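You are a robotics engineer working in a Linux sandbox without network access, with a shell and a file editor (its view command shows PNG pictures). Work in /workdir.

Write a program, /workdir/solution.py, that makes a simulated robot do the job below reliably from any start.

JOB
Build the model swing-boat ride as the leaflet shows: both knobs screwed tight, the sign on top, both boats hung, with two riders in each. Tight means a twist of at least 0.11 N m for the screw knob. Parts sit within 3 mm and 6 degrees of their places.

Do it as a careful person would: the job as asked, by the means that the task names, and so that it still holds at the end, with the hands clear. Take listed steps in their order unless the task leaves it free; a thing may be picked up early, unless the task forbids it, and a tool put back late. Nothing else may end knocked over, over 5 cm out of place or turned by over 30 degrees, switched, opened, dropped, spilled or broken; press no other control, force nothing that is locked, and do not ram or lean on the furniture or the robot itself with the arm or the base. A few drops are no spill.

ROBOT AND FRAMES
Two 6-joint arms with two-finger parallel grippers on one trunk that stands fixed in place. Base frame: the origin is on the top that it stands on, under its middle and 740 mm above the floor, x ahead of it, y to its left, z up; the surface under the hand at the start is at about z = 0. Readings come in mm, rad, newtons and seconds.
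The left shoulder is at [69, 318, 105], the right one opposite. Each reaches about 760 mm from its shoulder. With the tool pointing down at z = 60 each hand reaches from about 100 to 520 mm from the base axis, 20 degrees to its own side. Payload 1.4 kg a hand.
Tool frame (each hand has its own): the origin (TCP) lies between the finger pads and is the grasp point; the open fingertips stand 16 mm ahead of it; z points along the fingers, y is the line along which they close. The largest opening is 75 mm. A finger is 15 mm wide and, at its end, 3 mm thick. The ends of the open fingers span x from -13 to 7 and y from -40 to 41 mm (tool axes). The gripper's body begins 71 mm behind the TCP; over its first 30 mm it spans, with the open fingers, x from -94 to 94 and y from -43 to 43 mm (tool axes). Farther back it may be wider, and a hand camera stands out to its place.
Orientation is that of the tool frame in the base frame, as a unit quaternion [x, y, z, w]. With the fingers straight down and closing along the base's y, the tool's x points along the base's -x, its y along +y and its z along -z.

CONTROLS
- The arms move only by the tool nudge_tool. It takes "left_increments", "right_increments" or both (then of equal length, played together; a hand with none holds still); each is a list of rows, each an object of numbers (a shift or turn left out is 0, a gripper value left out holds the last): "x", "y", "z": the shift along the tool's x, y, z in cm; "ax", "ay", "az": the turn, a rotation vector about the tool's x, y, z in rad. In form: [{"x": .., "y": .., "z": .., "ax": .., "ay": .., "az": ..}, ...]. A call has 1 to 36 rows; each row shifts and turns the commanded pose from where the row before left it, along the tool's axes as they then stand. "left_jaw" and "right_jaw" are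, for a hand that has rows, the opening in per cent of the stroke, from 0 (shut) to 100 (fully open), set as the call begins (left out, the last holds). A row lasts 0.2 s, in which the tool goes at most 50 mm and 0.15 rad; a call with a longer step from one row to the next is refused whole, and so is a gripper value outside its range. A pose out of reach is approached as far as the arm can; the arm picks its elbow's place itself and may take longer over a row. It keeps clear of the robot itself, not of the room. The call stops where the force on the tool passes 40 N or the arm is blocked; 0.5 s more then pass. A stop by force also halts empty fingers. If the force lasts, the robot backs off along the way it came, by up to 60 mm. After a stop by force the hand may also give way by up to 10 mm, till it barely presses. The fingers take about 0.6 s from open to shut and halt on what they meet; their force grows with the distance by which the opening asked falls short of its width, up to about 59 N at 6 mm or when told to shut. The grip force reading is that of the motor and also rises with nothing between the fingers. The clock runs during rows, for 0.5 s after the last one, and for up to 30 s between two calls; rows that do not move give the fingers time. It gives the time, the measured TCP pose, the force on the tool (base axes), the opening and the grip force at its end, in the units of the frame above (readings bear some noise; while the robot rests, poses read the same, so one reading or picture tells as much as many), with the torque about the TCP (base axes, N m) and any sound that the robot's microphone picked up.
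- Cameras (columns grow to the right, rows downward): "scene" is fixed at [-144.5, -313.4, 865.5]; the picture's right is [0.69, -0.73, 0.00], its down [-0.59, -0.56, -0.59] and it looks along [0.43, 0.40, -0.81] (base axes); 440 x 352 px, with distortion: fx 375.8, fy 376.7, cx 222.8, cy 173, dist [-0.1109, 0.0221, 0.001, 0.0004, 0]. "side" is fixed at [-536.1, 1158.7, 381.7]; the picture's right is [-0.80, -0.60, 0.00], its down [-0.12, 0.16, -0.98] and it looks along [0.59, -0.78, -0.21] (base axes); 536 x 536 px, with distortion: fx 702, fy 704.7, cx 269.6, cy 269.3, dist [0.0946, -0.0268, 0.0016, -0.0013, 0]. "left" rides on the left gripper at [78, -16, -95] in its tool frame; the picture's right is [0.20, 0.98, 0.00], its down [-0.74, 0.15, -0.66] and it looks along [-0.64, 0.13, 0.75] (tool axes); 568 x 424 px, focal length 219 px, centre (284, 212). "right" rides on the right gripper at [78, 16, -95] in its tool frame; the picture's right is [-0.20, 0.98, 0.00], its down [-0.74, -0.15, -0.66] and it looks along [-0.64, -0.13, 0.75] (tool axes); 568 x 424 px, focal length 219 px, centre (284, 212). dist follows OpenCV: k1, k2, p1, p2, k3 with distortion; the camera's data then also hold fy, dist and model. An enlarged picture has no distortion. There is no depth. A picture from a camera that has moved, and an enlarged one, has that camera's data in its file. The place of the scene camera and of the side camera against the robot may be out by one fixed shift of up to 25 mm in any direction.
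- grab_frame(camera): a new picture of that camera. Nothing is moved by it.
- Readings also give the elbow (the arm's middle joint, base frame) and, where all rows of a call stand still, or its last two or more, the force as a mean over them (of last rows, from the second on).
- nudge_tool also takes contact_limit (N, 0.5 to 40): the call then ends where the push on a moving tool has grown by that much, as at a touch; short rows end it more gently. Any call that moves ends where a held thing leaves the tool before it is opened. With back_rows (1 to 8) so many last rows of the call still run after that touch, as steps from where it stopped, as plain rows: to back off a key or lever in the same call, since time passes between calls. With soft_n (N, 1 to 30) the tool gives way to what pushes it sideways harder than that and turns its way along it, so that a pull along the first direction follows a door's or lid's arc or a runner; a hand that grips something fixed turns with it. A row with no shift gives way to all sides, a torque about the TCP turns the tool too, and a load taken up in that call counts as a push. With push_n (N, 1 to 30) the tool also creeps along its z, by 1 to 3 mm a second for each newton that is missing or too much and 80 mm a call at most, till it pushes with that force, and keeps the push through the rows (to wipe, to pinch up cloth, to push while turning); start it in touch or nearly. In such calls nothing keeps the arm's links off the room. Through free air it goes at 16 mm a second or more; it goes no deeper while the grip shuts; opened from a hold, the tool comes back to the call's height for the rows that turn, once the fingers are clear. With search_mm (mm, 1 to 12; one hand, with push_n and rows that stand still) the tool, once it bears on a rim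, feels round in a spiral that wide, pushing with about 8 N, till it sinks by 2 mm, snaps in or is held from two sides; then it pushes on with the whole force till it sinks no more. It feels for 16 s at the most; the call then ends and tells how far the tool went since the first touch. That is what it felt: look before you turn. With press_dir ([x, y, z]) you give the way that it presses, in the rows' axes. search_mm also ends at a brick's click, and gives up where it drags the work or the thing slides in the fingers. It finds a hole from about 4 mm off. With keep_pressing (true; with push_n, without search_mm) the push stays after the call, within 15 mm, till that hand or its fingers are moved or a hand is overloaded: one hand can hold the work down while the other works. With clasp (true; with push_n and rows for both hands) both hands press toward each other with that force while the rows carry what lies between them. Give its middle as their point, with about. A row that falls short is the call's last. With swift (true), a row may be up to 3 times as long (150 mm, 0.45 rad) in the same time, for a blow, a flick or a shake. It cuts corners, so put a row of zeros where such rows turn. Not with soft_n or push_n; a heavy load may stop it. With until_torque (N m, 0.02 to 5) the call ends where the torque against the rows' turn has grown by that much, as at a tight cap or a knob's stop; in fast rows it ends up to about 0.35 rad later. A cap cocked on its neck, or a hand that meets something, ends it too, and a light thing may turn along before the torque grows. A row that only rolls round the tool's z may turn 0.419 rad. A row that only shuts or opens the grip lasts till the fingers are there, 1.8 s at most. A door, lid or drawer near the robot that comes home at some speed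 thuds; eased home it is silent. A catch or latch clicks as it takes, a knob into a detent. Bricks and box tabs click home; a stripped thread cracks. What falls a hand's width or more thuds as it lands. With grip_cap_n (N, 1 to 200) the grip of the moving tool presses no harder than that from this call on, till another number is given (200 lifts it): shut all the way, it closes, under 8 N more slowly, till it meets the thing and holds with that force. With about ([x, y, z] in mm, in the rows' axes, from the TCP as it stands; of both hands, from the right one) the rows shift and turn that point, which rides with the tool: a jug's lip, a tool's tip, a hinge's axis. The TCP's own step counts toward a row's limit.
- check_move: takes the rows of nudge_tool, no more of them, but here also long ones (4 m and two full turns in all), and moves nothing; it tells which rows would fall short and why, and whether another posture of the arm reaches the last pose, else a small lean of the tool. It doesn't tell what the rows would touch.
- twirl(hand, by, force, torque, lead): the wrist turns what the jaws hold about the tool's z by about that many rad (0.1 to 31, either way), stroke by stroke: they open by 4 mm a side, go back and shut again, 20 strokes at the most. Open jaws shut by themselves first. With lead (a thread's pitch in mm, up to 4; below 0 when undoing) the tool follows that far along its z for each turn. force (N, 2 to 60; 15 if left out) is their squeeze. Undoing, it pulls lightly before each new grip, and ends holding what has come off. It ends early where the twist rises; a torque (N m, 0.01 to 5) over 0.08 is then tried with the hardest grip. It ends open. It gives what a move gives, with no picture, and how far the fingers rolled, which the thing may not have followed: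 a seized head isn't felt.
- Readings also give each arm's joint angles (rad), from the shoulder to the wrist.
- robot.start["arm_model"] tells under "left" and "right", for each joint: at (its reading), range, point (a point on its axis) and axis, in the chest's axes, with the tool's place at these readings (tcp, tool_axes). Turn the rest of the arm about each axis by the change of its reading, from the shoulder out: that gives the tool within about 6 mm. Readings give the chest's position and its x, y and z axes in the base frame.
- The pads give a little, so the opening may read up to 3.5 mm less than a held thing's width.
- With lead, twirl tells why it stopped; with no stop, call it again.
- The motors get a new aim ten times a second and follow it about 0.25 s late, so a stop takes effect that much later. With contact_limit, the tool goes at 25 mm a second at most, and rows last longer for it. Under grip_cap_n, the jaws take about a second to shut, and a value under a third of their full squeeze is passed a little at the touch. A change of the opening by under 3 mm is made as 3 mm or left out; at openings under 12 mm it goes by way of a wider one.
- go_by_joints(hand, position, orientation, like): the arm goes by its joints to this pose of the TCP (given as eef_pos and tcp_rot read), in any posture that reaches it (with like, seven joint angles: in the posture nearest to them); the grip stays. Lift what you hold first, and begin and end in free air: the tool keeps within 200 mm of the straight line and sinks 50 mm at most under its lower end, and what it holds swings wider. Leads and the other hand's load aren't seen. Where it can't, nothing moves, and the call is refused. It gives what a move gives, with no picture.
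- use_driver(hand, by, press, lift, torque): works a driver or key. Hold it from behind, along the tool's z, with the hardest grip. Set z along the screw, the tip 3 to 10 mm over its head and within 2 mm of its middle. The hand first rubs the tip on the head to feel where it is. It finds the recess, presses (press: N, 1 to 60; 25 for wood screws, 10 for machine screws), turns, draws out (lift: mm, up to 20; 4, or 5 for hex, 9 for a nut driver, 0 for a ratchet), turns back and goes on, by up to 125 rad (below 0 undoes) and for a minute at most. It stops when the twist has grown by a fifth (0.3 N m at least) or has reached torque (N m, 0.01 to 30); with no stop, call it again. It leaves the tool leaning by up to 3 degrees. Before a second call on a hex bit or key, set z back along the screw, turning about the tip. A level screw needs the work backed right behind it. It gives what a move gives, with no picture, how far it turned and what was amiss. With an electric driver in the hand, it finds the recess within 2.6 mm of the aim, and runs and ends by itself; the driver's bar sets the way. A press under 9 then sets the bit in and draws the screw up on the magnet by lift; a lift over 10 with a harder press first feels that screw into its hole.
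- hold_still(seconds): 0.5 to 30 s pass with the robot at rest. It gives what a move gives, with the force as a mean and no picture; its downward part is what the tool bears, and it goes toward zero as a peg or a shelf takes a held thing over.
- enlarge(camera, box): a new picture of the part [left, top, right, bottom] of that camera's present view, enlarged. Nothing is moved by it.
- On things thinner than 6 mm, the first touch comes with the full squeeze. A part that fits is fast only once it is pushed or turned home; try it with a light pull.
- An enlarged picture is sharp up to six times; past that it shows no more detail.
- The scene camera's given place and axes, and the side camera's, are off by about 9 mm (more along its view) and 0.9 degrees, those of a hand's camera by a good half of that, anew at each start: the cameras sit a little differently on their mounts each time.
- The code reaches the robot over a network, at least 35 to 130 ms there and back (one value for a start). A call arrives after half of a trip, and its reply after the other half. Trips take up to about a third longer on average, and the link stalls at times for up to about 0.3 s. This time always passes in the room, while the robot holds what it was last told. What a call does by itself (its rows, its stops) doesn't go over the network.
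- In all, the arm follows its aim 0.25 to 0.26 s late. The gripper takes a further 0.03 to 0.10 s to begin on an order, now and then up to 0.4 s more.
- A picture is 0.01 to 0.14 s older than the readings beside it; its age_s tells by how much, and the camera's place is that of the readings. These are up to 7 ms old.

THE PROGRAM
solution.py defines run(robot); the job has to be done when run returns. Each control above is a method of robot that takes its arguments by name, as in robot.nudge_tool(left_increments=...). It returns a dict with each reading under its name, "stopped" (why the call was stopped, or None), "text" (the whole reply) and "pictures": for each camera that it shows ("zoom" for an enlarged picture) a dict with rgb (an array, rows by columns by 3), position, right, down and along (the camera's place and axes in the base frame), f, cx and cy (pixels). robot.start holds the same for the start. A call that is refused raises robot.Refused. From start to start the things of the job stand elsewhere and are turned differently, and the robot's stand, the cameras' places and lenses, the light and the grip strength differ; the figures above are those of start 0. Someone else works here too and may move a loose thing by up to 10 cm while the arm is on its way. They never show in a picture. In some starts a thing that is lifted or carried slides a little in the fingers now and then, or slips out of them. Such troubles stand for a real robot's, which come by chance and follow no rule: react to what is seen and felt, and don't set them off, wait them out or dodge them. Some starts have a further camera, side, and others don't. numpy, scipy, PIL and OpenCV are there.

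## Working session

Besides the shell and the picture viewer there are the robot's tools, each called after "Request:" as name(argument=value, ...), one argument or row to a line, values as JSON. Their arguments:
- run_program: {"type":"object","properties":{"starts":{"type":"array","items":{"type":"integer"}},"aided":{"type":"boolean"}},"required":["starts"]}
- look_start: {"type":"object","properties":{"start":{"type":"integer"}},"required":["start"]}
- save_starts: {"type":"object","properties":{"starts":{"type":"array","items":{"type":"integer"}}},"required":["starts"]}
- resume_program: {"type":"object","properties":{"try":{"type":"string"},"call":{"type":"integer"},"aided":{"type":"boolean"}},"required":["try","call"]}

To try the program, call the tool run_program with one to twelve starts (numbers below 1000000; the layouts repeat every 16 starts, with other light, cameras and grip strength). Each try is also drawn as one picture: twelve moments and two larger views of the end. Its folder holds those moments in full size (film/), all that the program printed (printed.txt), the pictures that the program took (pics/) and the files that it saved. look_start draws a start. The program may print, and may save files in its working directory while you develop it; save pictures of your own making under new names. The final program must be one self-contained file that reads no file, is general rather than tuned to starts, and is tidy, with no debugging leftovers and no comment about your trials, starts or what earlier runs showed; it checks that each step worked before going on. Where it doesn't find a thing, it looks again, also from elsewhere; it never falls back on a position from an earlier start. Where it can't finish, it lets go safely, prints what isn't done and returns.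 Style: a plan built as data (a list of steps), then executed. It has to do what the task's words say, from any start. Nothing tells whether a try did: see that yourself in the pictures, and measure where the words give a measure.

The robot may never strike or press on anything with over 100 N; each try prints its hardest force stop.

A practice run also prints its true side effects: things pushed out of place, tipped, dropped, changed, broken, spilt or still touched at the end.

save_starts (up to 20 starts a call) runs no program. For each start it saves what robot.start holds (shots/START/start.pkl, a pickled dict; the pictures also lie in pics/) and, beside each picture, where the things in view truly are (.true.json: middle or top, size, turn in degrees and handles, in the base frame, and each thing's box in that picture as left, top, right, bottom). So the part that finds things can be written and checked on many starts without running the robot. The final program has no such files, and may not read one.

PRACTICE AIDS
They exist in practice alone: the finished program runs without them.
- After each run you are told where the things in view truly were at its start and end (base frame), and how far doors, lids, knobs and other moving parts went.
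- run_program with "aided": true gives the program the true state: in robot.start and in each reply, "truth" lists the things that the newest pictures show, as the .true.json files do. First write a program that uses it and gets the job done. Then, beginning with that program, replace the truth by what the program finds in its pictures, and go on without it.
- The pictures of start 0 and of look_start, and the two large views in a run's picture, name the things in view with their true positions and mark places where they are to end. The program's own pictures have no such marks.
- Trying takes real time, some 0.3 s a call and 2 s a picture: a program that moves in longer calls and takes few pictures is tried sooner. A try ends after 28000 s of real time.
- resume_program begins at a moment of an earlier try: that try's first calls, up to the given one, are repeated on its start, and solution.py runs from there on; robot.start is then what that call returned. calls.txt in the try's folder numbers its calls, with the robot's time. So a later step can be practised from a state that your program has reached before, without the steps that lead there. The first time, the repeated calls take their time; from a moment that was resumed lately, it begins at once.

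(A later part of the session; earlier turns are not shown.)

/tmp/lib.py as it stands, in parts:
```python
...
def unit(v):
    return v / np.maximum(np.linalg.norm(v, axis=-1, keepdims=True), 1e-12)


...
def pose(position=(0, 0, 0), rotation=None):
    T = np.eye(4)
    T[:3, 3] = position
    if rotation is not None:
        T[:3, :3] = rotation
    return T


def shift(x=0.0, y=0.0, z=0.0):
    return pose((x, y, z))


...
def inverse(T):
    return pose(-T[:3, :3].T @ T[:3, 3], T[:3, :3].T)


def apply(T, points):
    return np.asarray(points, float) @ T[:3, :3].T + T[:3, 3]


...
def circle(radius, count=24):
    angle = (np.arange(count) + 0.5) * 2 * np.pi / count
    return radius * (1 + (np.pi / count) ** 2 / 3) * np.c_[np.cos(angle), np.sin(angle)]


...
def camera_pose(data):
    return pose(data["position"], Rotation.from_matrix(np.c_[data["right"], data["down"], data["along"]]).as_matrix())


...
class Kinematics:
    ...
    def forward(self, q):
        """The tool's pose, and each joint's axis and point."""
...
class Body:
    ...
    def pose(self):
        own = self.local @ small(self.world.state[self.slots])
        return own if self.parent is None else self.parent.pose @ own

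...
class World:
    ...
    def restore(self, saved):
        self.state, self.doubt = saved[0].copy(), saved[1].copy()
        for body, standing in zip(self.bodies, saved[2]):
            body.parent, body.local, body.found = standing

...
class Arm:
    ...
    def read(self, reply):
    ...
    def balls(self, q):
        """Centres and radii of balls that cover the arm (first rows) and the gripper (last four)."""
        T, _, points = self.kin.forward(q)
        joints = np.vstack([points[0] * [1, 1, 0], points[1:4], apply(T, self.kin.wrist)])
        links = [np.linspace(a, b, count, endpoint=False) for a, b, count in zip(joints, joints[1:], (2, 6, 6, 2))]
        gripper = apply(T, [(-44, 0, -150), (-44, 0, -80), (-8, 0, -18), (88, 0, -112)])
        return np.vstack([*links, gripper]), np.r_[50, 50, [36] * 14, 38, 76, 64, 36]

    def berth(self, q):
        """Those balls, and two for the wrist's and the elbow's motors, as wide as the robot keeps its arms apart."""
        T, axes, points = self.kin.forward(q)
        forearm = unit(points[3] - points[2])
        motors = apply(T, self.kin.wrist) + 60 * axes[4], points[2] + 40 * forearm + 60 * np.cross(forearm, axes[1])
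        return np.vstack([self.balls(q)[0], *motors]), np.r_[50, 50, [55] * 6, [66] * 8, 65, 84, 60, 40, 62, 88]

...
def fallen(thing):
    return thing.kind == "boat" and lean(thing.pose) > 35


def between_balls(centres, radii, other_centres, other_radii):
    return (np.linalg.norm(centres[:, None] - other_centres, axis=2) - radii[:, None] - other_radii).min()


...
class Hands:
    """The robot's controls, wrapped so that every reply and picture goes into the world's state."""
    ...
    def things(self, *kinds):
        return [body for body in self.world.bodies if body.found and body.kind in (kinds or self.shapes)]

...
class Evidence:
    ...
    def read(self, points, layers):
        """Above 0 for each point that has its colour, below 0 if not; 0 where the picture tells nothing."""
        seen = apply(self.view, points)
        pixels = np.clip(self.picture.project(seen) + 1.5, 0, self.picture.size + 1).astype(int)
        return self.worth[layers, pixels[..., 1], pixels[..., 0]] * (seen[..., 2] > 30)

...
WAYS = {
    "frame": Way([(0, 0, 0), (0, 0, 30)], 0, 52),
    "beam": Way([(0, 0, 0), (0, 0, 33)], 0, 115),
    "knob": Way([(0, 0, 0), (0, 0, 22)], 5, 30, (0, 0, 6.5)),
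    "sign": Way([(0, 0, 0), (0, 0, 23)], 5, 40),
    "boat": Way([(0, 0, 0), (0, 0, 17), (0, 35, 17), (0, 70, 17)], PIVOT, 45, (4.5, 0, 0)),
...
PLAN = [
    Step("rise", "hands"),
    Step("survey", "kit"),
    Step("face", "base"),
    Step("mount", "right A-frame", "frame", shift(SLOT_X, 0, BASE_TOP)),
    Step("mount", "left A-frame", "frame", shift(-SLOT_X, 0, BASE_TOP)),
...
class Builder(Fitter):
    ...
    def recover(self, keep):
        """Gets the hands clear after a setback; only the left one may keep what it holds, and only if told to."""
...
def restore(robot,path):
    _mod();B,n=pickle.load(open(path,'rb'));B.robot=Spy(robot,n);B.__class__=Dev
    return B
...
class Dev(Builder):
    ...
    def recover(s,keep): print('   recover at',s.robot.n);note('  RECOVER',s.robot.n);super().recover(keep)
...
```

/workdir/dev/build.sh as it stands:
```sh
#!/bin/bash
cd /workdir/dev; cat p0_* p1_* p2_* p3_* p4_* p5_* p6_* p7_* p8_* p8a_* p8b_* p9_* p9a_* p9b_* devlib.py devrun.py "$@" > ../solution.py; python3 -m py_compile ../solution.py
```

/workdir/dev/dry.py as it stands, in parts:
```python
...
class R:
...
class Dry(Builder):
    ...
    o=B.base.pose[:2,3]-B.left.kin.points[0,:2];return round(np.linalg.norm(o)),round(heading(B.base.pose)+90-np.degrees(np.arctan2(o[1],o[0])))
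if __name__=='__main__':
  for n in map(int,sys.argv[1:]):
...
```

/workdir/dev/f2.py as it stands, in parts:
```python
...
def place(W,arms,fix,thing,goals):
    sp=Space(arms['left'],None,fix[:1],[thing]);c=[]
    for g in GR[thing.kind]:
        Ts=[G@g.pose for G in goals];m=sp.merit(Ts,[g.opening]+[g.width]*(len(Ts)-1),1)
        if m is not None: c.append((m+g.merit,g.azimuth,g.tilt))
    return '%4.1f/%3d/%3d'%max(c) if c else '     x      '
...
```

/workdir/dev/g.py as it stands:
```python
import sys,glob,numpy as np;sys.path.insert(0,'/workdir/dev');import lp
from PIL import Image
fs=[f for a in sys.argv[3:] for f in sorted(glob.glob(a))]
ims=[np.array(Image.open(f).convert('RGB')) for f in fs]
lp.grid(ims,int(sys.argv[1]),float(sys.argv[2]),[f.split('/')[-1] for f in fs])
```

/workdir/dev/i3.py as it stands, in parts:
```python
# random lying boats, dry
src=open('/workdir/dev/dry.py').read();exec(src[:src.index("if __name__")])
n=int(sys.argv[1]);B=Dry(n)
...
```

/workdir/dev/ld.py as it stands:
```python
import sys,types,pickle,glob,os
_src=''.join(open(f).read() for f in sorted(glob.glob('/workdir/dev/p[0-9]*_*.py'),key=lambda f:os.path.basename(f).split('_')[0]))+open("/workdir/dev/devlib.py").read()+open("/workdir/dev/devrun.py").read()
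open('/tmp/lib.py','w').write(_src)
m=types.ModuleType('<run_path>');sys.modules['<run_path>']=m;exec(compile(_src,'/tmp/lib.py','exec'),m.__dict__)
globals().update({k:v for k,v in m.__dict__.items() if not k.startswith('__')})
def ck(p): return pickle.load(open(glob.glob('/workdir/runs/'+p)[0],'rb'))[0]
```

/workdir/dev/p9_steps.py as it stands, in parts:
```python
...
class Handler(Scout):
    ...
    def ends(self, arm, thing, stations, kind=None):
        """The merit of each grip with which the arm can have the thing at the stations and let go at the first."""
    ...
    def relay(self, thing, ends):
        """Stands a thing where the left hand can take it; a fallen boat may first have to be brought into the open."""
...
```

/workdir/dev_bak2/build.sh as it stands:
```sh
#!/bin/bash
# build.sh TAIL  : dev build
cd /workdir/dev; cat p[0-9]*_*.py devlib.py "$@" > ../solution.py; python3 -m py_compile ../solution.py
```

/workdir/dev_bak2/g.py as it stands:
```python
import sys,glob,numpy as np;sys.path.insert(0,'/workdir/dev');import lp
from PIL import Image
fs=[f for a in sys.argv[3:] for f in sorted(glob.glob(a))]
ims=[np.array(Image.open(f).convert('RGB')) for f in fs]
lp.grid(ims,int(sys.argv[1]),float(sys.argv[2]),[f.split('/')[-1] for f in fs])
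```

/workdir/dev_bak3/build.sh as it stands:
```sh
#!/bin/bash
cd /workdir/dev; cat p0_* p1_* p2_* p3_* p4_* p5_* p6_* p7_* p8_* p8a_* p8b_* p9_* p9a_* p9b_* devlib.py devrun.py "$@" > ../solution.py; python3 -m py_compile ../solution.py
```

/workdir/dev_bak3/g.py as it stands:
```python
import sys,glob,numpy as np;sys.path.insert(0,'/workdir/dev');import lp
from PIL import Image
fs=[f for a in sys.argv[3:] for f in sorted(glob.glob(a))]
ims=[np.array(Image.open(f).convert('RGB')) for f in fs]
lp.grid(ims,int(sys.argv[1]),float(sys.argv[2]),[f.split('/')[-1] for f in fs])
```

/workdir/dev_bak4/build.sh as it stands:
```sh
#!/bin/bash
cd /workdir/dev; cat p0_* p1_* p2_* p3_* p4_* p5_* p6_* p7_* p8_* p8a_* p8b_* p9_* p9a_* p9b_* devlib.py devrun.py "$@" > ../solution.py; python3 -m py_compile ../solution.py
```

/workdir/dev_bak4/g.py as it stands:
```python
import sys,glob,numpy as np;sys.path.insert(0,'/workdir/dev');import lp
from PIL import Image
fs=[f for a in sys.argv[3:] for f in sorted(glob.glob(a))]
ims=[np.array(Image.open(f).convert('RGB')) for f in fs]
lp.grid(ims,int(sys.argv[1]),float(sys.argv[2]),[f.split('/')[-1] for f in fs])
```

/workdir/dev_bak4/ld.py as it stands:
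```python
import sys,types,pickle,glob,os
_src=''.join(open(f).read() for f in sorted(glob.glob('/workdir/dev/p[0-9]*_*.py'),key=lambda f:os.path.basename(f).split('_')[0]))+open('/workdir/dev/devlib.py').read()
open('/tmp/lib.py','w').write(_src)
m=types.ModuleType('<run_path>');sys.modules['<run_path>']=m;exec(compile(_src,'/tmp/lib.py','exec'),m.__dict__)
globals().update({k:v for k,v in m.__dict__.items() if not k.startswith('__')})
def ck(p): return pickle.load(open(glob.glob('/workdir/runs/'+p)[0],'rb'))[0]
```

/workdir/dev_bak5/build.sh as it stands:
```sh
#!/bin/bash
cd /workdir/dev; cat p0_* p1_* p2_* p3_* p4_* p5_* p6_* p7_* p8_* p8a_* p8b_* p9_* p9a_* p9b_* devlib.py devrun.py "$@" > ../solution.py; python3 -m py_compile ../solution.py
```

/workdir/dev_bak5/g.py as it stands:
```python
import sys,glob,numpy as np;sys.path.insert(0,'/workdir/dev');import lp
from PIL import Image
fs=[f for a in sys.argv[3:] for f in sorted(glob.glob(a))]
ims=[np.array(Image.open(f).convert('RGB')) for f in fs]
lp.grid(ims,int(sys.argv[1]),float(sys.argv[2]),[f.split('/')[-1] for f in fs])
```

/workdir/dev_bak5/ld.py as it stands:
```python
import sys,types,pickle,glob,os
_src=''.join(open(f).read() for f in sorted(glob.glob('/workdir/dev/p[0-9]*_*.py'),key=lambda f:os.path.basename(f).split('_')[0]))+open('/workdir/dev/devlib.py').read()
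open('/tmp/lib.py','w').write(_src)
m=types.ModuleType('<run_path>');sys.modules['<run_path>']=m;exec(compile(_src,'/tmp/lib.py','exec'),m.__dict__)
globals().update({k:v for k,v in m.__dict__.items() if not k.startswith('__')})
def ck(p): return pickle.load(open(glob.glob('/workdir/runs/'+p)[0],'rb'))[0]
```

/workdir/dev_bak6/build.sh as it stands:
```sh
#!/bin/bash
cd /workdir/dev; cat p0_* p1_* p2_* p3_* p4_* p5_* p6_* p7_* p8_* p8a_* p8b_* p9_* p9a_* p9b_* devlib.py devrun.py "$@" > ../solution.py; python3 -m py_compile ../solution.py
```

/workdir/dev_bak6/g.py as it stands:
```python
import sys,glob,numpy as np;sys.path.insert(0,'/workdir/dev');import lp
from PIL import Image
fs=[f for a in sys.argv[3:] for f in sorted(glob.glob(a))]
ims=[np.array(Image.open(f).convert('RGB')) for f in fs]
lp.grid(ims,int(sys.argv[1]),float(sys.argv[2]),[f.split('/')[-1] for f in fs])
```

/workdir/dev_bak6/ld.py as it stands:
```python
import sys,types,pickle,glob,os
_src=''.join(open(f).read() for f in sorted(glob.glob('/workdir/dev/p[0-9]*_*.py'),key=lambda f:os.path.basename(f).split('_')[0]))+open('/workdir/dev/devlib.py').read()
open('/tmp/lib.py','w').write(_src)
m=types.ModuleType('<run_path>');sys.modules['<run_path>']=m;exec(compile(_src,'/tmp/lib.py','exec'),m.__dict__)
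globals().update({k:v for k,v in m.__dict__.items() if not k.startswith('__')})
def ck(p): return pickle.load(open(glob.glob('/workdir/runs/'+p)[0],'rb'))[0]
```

View /workdir/runs/059_start220/film.png

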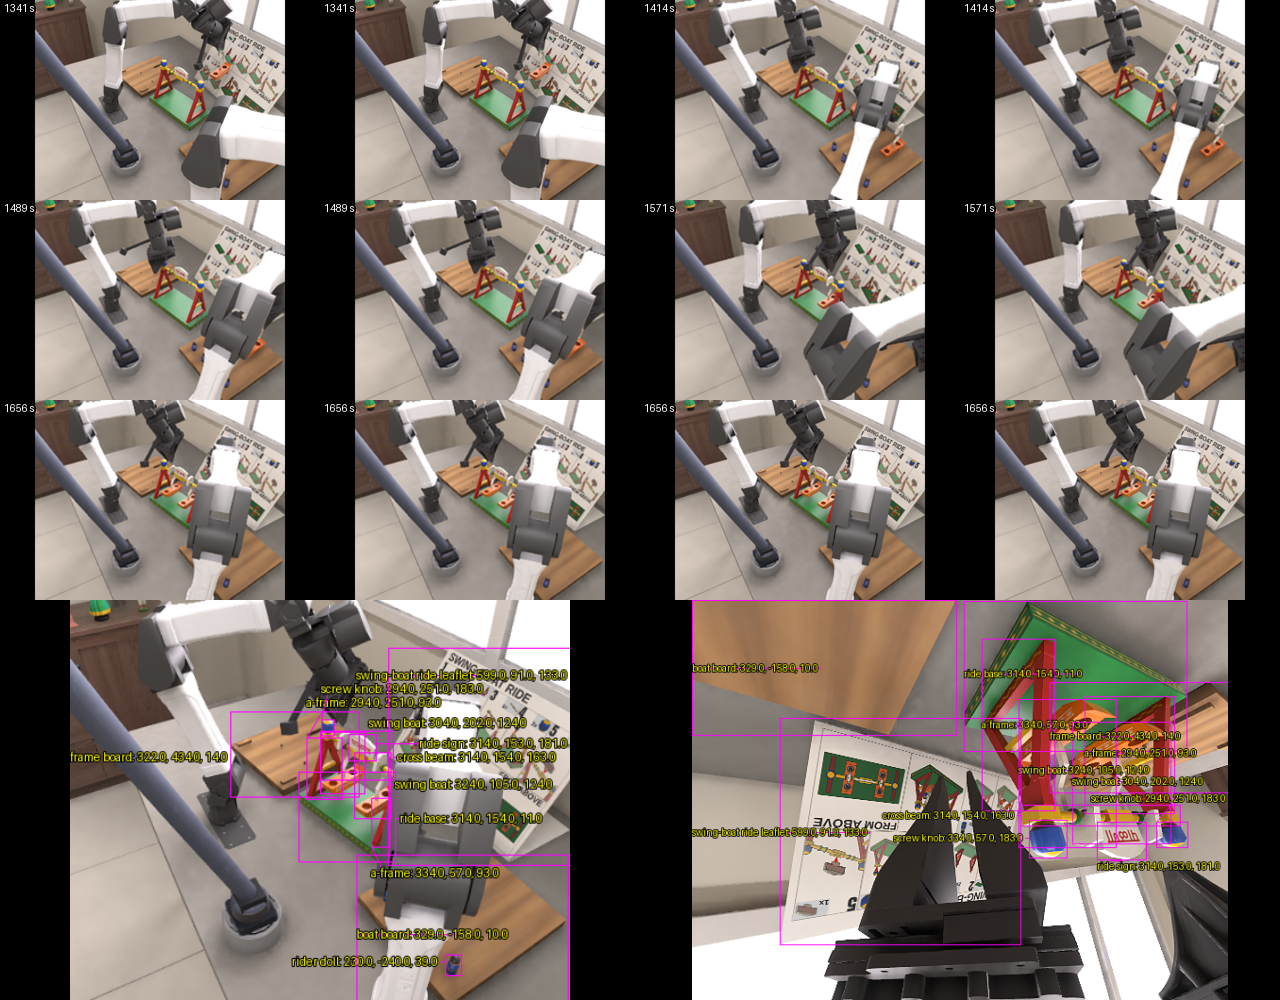

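```bash
cd /workdir/dev && ls ../runs/059*/ck*; cat > i4.py <<'E'
src=open('/workdir/dev/dry.py').read();exec(src[:src.index("if __name__")])
B=ck('059*/ck_741_su.pkl');B.__class__=Dry;B.log=[];B.calls=0
b=[b for b in B.things('boat') if fallen(b)][0]
f=Dry.follow
def fol(s,arm,P,pace=30,free=True):
    f(s,arm,P,pace,free);T,ax,pts=arm.kin.forward(arm.q);print(arm.name,len(P),np.degrees(arm.q).round(),T[:3,3].round(),T[:3,2].round(2),'wrist',apply(T,arm.kin.wrist).round(),'p3',pts[3].round(),'motor',arm.berth(arm.q)[0][-2].round())
Dry.follow=fol
e=B.ends(B.left,b,[B.base.pose@PLAN[11].place@shift(*o) for o in WAYS["boat"].stations]);B.relay(b,e);print(B.log,b.pose)
E
python3 i4.py; cd ../runs/059_start220; python3 ../../dev/g.py 3 0.75 d0755_0* d0759_0* d0761* d0771_0* d0843_0_l.jpg
```

```text
../runs/059_start220/ck_712_su.pkl
../runs/059_start220/ck_741_su.pkl
../runs/059_start220/ck_839_12.pkl
../runs/059_start220/ck_912_13.pkl
right 1 [-16. -12. 130.  44.  86. -21.] [ 294. -373.   59.] [ 0.32 -0.02 -0.95] wrist [ 282. -366.  230.] p3 [ 259. -359.  301.] motor [ 227. -350.  211.]
right 1 [-16. -10. 128.  48.  87. -22.] [ 289. -375.   61.] [ 0.26 -0.02 -0.97] wrist [ 289. -367.  233.] p3 [ 271. -362.  304.] motor [ 233. -351.  218.]
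right 2 [-16.  -8. 132.  41.  87. -22.] [ 289. -375.   35.] [ 0.26 -0.02 -0.97] wrist [ 289. -367.  207.] p3 [ 271. -362.  278.] motor [ 233. -351.  191.]
right 1 [-16.  -7. 134.  38.  87. -22.] [ 289. -375.   21.] [ 0.26 -0.02 -0.97] wrist [ 288. -367.  193.] p3 [ 271. -362.  265.] motor [ 233. -351.  178.]
right 3 [-16. -10. 127.  48.  87. -22.] [ 289. -375.   61.] [ 0.26 -0.02 -0.97] wrist [ 289. -367.  233.] p3 [ 271. -362.  305.] motor [ 233. -351.  218.]
right 2 [-54.  18. 133.  77.  23.  39.] [ 290. -338.  121.] [ 0.58  0.77 -0.26] wrist [ 187. -476.  122.] p3 [ 219. -520.  172.] motor [ 163. -443.  166.]
right 1 [-56.  24. 134.  78.  21.  31.] [ 285. -344.  110.] [ 0.62  0.76 -0.2 ] wrist [ 178. -478.  101.] p3 [ 211. -529.  143.] motor [ 159. -449.  150.]
right 2 [-57.  27. 135.  73.  21.  31.] [ 285. -344.   93.] [ 0.62  0.76 -0.2 ] wrist [ 177. -478.   84.] p3 [ 211. -529.  126.] motor [ 159. -450.  133.]
right 1 [-57.  29. 135.  71.  21.  31.] [ 285. -344.   85.] [ 0.62  0.76 -0.2 ] wrist [ 177. -478.   75.] p3 [ 211. -529.  117.] motor [ 159. -450.  124.]
right 3 [-66.  23. 131.  77.  33.  32.] [ 260. -373.   91.] [ 0.59  0.73 -0.34] wrist [ 153. -507.  106.] p3 [ 177. -559.  153.] motor [ 138. -472.  153.]
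['Rboa/t10[ 369. -358.]'] [[   0.67   -0.74    0.    300.  ]
 [   0.74    0.67    0.   -360.  ]
 [   0.      0.      1.      0.  ]
 [   0.      0.      0.      1.  ]]
```

View /tmp/m.png

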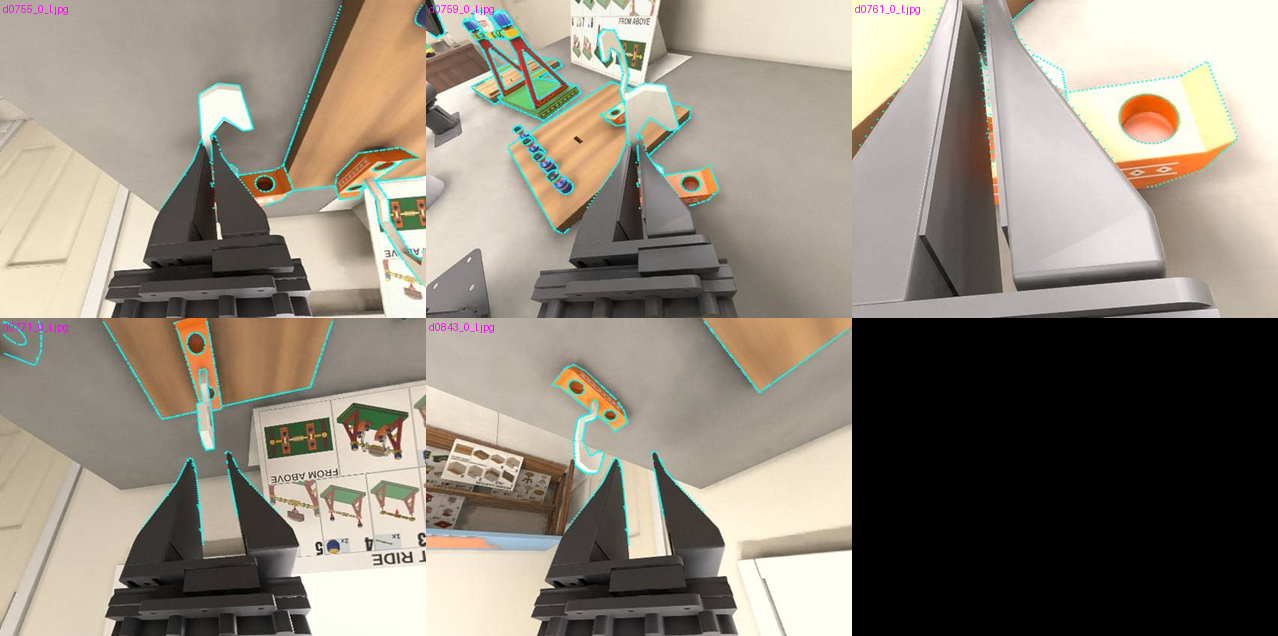

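```bash
cd /workdir/dev && sed -n '698,703p;739,743p;760,768p' ../runs/059*/calls.txt; cat > x28.py <<'E'
def run(robot):
    B=restore(robot,'/workdir/runs/059_start220/ck_741_su.pkl');b=[b for b in B.things('boat') if fallen(b)][0]
    send=Dev.send
    def s2(s,arm,c,**k):
        try: send(s,arm,c,**k)
        finally:
            print(s.robot.n,arm.name,len(c),np.degrees(arm.q).round(),arm.pose[:3,3].round(),arm.width,arm.force,s.robot.last['right_elbow'])
            if s.robot.n>759:
                for cam in('scene','right','side'):
                    with contextlib.suppress(Exception): cv2.imwrite(f'e{s.robot.n}_{cam}.jpg',robot.grab_frame(camera=cam)['pictures'][cam]['rgb'][...,::-1])
    Dev.send=s2
    e=B.ends(B.left,b,[B.base.pose@PLAN[11].place@shift(*o) for o in WAYS["boat"].stations])
    try: B.relay(b,e)
    except Setback as x: print(x);B.recover(True)
E
./build.sh x28.py
```

```text
698 1334.6 s nudge_tool
699 1335.6 s nudge_tool
700 1342.8 s nudge_tool
701 1347.7 s nudge_tool
702 1349.3 s nudge_tool
703 1349.4 s grab_frame
739 1434.7 s nudge_tool
740 1437.2 s nudge_tool
741 1437.3 s grab_frame
742 1445.6 s nudge_tool
743 1446.6 s nudge_tool
760 1466.5 s nudge_tool
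761 1466.6 s enlarge
762 1468.1 s nudge_tool
763 1469.1 s nudge_tool
764 1470.1 s nudge_tool
765 1472.1 s nudge_tool
766 1474.6 s nudge_tool
767 1482.9 s nudge_tool
768 1484.9 s nudge_tool
```

Request:
resume_program(
  try="059_start220",
  call=741,
  aided=true,
)

```text
start 220: the program ran to its end; ended at 1474 s after 41 calls; force stops 0; side effects: none; picture: runs/060_start220/film.png
truly, at the start (base frame, mm): ride base middle [329.0, 139.0, 11.0], turned -96.0 degrees; a-frame middle [392.0, 474.0, 91.0], turned -81.0 degrees; a-frame middle [406.0, 376.0, 91.0], turned -81.0 degrees; cross beam middle [213.0, 417.0, 34.0], turned -81.0 degrees; swing boat middle [397.0, -86.0, 88.0], turned -89.0 degrees; swing boat middle [399.0, -186.0, 88.0], turned -89.0 degrees; rider doll middle [227.0, -75.0, 39.0], turned -89.0 degrees; rider doll middle [228.0, -130.0, 39.0], turned -89.0 degrees; rider doll middle [229.0, -185.0, 39.0], turned -89.0 degrees; rider doll middle [231.0, -240.0, 39.0], turned -89.0 degrees; ride sign middle [294.0, -158.0, 33.0], turned -89.0 degrees; screw knob middle [278.0, 457.0, 34.0], turned -81.0 degrees; screw knob middle [293.0, 359.0, 34.0], turned -81.0 degrees; boat board middle [329.0, -158.0, 10.0], turned -89.0 degrees; frame board middle [322.0, 434.0, 14.0], turned -81.0 degrees; swing-boat ride leaflet middle [598.0, 91.0, 133.0], turned -92.0 degrees
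truly, at the end (base frame, mm): ride base middle [314.0, 154.0, 11.0], turned -78.0 degrees; a-frame middle [293.0, 251.0, 93.0], turned 102.0 degrees; a-frame middle [334.0, 57.0, 93.0], turned -78.0 degrees; cross beam middle [314.0, 154.0, 163.0], turned 102.0 degrees; swing boat middle [305.0, -355.0, 68.0], turned 52.0 degrees; swing boat middle [399.0, -186.0, 88.0], turned -89.0 degrees; rider doll middle [227.0, -75.0, 39.0], turned -89.0 degrees; rider doll middle [228.0, -130.0, 39.0], turned -89.0 degrees; rider doll middle [229.0, -185.0, 39.0], turned -89.0 degrees; rider doll middle [230.0, -240.0, 39.0], turned -89.0 degrees; ride sign middle [314.0, 153.0, 181.0], turned -78.0 degrees; screw knob middle [293.0, 251.0, 183.0], turned 160.0 degrees; screw knob middle [334.0, 57.0, 183.0], turned 67.0 degrees; boat board middle [329.0, -158.0, 10.0], turned -89.0 degrees; frame board middle [322.0, 434.0, 14.0], turned -81.0 degrees; swing-boat ride leaflet middle [599.0, 91.0, 133.0], turned -91.0 degrees
742 right 5 [-17. -12. 130.  44.  85. -22.] [ 289. -376.   60.] 20.0 [-2.1 -0.7 -1.4] [27.0, -289.9, 362.9]
743 right 2 [-16. -10. 127.  48.  87. -22.] [ 281. -378.   61.] 20.0 [-4.2  1.6 -2.5] [35.1, -293.1, 365.0]
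744 right 1 [-16. -10. 127.  48.  87. -22.] [ 280. -378.   60.] 23.9 [-3.8  0.9 -2.4] [36.2, -292.9, 365.1]
747 right 1 [-16.  -8. 126.  48.  87. -22.] [ 285. -379.   59.] 23.9 [-2.4  1.  -2.7] [45.0, -296.0, 367.0]
748 right 6 [-16.  -6. 131.  42.  87. -22.] [ 284. -377.   32.] 23.9 [ 1.7 -0.8  3.4] [52.0, -298.1, 368.0]
751 right 3 [-16.  -5. 133.  38.  87. -22.] [ 285. -378.   20.] 23.9 [ 0.3 -0.3  2.5] [57.8, -299.1, 368.0]
753 right 1 [-16.  -5. 133.  38.  87. -22.] [ 285. -379.   19.] 4.9 [-0.6 -0.5  2.9] [59.1, -300.0, 368.1]
754 right 12 [-16.  -8. 126.  48.  87. -22.] [ 284. -378.   60.] 4.9 [ 0.2  0.1 -3.4] [44.1, -295.0, 366.2]
757 right 31 [-54.  19. 133.  77.  22.  37.] [ 285. -350.  124.] 4.9 [1.5 3.7 2.5] [122.9, -385.0, 354.9]
758 right 2 [-56.  25. 134.  78.  20.  29.] [ 281. -356.  112.] 4.9 [1.7 1.2 2.1] [133.0, -408.1, 345.0]
761 right 8 [-56.  26. 134.  77.  21.  31.] [ 282. -358.  108.] 4.9 [ 0.7  5.  12.5] [134.9, -411.9, 342.8]
763 right 6 [-56.  27. 134.  78.  21.  29.] [ 282. -359.  106.] 4.9 [ 1.8  6.7 27.1] [139.3, -416.9, 339.1]
764 right 2 [-56.  27. 134.  79.  20.  29.] [ 282. -359.  109.] 4.9 [ 0.8  4.7 12.3] [137.0, -415.0, 341.1]
765 right 1 [-56.  27. 133.  80.  21.  28.] [ 283. -360.  110.] 20.0 [ 2.   4.2 12.4] [138.0, -415.7, 340.9]
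766 right 9 [-66.  25. 130.  78.  32.  31.] [ 258. -390.   96.] 20.0 [-0.2  0.5 -2.4] [114.9, -421.0, 343.9]
   relay of fallen 767 True true-est [-2.1 -0.1 -0.3] tilt 0
```

```bash
cd /workdir/runs/060_start220; ls e*; python3 ../../dev/g.py 3 0.9 e763_* e766_*
```

```text
e761_right.jpg
e761_scene.jpg
e761_side.jpg
e763_right.jpg
e763_scene.jpg
e763_side.jpg
e764_right.jpg
e764_scene.jpg
e764_side.jpg
e765_right.jpg
e765_scene.jpg
e765_side.jpg
e766_right.jpg
e766_scene.jpg
e766_side.jpg
```

View /tmp/m.png

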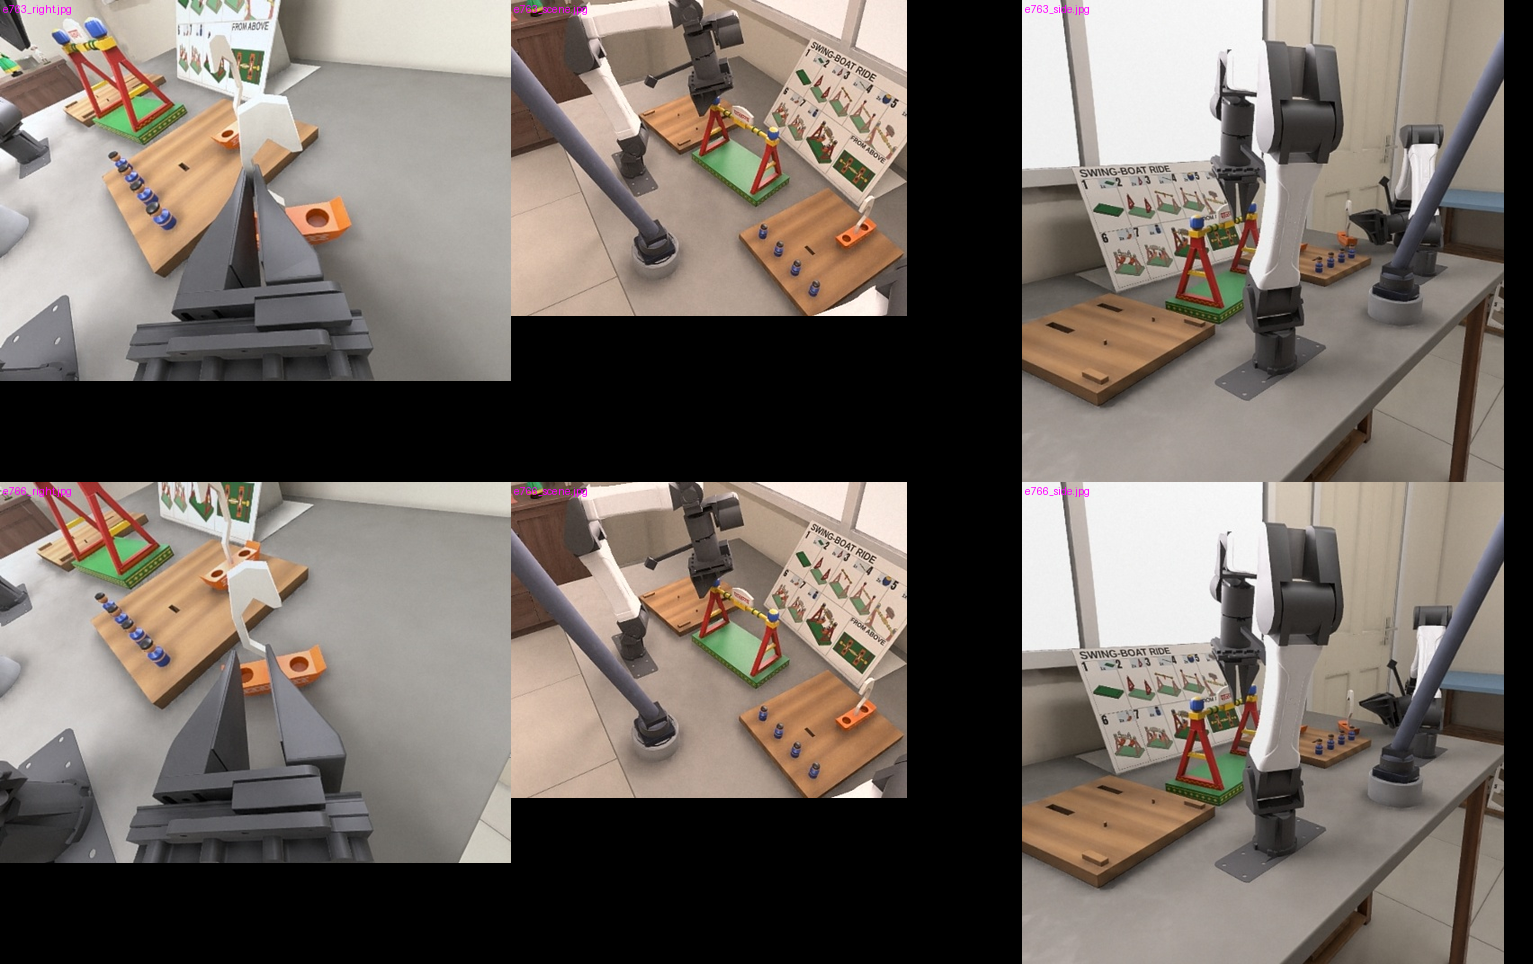

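```bash
cd /workdir/dev && cat > i5.py <<'E'
src=open('/workdir/dev/dry.py').read();exec(src[:src.index("if __name__")])
ims=[]
for n in (4,0):
    r=R(n);H=Hands(r);d=r.start['pictures']['side'];C=camera_pose(d);im=cv2.resize(d['rgb'],None,fx=3,fy=3,interpolation=cv2.INTER_CUBIC)
    def pr(P):
        p=apply(inverse(C),P);u,_=cv2.projectPoints(np.atleast_2d(p),np.zeros(3),np.zeros(3),np.array([[d['f'],0,d['cx']],[0,d.get('fy',d['f']),d['cy']],[0,0,1.]]),np.array(d['dist']));return u[:,0]*3,np.atleast_2d(p)[:,2]
    a=H.right;c,rad=a.balls(a.q);T,ax,pts=a.kin.forward(a.q);w=apply(T,a.kin.wrist);print(ax.round(2),pts.round(),w)
    for P,R_,col in [(c[8:],rad[8:],(0,255,255)),([w+60*ax[4]],[30],(255,0,0)),([w-50*ax[4]],[40],(0,255,0))]:
        u,z=pr(np.array(P))
        for uu,zz,rr in zip(u,z,R_): cv2.circle(im,tuple(uu.astype(int).tolist()),int(rr*d['f']/zz*3),col,1)
    u=pr(w)[0][0].astype(int);ims.append(im[u[1]-200:u[1]+330,u[0]-220:u[0]+420])
cv2.imwrite('/tmp/m.png',np.hstack(ims)[...,::-1])
E
python3 i5.py; cat h21.py | head -40
```

```text
[[ 0.    0.    1.  ]
 [-0.01  1.    0.  ]
 [-0.01  1.   -0.  ]
 [-0.01  1.    0.  ]
 [-1.   -0.01  0.02]
 [-0.02  0.01 -1.  ]] [[  60. -300.   64.]
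 [  80. -300.  105.]
 [ 196. -299.  342.]
 [ 448. -296.  360.]
 [ 485. -296.  285.]
 [ 445. -296.  250.]] [ 445.89 -296.29  285.79]
[[ 0.    0.    1.  ]
 [-0.01  1.    0.  ]
 [-0.01  1.   -0.  ]
 [-0.01  1.   -0.  ]
 [-1.   -0.01  0.02]
 [-0.02  0.01 -1.  ]] [[  60. -300.   64.]
 [  80. -300.  105.]
 [ 196. -299.  342.]
 [ 448. -296.  360.]
 [ 486. -296.  285.]
 [ 446. -296.  251.]] [ 446.25 -296.27  285.99]
exec(open('/workdir/dev/h18.py').read().split("def chain")[0])
def berth(A,q,P):
    T,axes,pts=A.kin.forward(q);c,r=A.balls(q);fore=unit(pts[3]-pts[2])
    extra=[apply(T,A.kin.wrist)+60*axes[4],pts[2]+40*fore+60*np.cross(fore,axes[1])]
    return np.vstack([c,extra]),np.r_[50,50,[P[0]]*6,[P[1]]*8,P[2:]]
for P in ([62,62,48,86,74,46,58,85],[52,64,60,84,60,40,60,85],[50,64,60,82,55,36,60,85],[55,66,65,84,60,40,62,88]):
    d=np.array([between_balls(*berth(L,a,P),*berth(R,b,P)) for a,b in D]);print(P,np.percentile(d,[0,5,25,50,75,95,99,100]).round())
    k=d.argmax();(c,r),(c2,r2)=berth(L,D[k][0],P),berth(R,D[k][1],P);M=np.linalg.norm(c[:,None]-c2,axis=2)-r[:,None]-r2;print(np.unravel_index(M.argmin(),M.shape))
```

View /tmp/m.png

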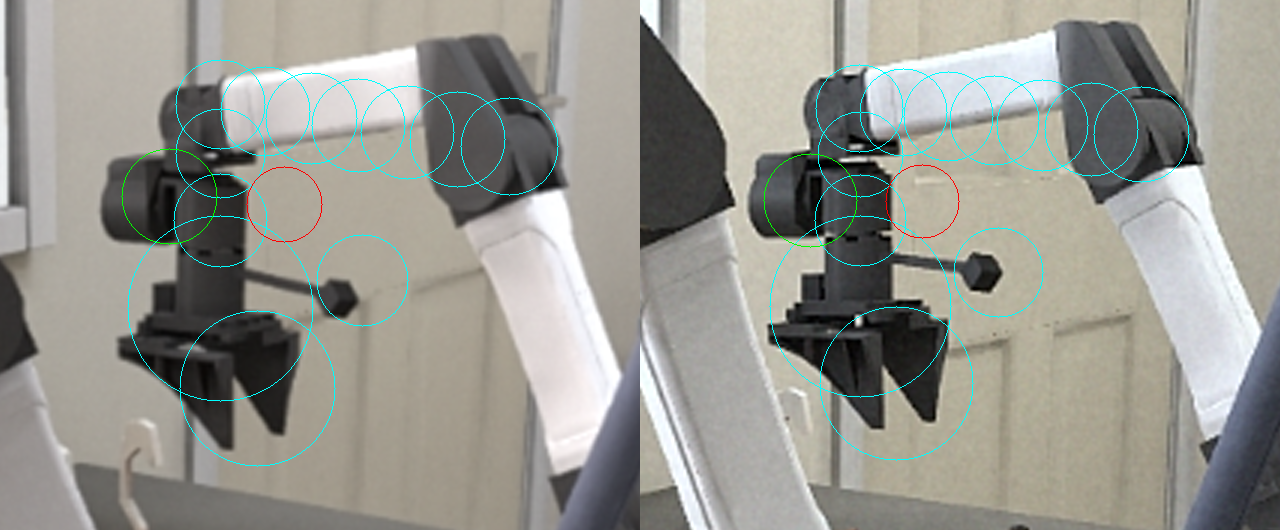

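```bash
cd /workdir/dev && cat h18.py | head -20; cat > i6.py <<'E'
exec(open('/workdir/dev/h18.py').read().split("def chain")[0])
def berth(A,q,P):
    T,axes,pts=A.kin.forward(q);c,r=A.balls(q);fore=unit(pts[3]-pts[2])
    extra=[apply(T,A.kin.wrist)+60*axes[4],pts[2]+40*fore+60*np.cross(fore,axes[1]),apply(T,A.kin.wrist)-60*axes[4]]
    return np.vstack([c,extra]),np.r_[50,50,[P[0]]*6,[P[1]]*8,P[2:]]
for P in ([55,66,65,84,60,40,62,88,0],[55,66,65,84,60,40,0,88,62],[55,66,65,84,60,40,62,88,62],[55,66,65,84,60,40,0,88,45],[55,66,65,84,60,40,0,88,0],[55,66,65,84,60,40,62,88,50]):
    d=np.array([between_balls(*berth(L,a,P),*berth(R,b,P)) for a,b in D]);print(P,np.percentile(d,[0,5,25,50,75,95,99,100]).round())
E
python3 i6.py
```

```text
exec(open('/workdir/dev/ld.py').read())
from scipy.optimize import least_squares
class Rb: pass
r=Rb();r.start=pickle.load(open('/workdir/shots/4/start.pkl','rb'));H=Scout(r);L,R=H.arms
D,free=pickle.load(open('/tmp/guard.pkl','rb'))
def frames(A,q):
    k=A.kin;out=[];T=np.eye(4)
    for j in range(6):
        T=T@pose(k.points[j])@pose(rotation=turn(k.axes[j]*(q[j]-k.at[j])))@pose(-k.points[j]);out.append(T)
    return out
def chain(A,q):
    T,_,pts=A.kin.forward(q);return np.vstack([pts,T[:3,3]])
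def segd(a,b):
    A=np.linspace(a[:-1],a[1:],25).transpose(1,0,2);B=np.linspace(b[:-1],b[1:],25).transpose(1,0,2)
    return np.linalg.norm(A[:,None,:,None]-B[None,:,None,:],axis=-1).min((2,3))
S=np.array([segd(chain(L,a),chain(R,b)) for a,b in D]);print(np.percentile(S.min((1,2)),[0,5,25,50,75,95,100]));print(S.min(0).round())
# general balls on tool + link capsules
FL=np.array([L.kin.forward(a)[0] for a,b in D+free[::3]]);FR=np.array([R.kin.forward(b)[0] for a,b in D+free[::3]])
def links(A,q):
    T,_,p=A.kin.forward(q);j=np.vstack([p[0]*[1,1,0],p[1:4],apply(T,A.kin.wrist)]);return np.vstack([np.linspace(a,b,c,endpoint=False) for a,b,c in zip(j,j[1:],(2,6,6,2))])
[55, 66, 65, 84, 60, 40, 62, 88, 0] [-72. -56. -40. -28. -21. -10.  -0.   2.]
[55, 66, 65, 84, 60, 40, 0, 88, 62] [-72. -51. -33. -22. -13.   9.  23.  30.]
[55, 66, 65, 84, 60, 40, 62, 88, 62] [-72. -56. -40. -28. -21. -10.  -0.   2.]
[55, 66, 65, 84, 60, 40, 0, 88, 45] [-72. -51. -33. -22. -13.   9.  23.  30.]
[55, 66, 65, 84, 60, 40, 0, 88, 0] [-72. -51. -33. -22. -13.   9.  23.  30.]
[55, 66, 65, 84, 60, 40, 62, 88, 50] [-72. -56. -40. -28. -21. -10.  -0.   2.]
```

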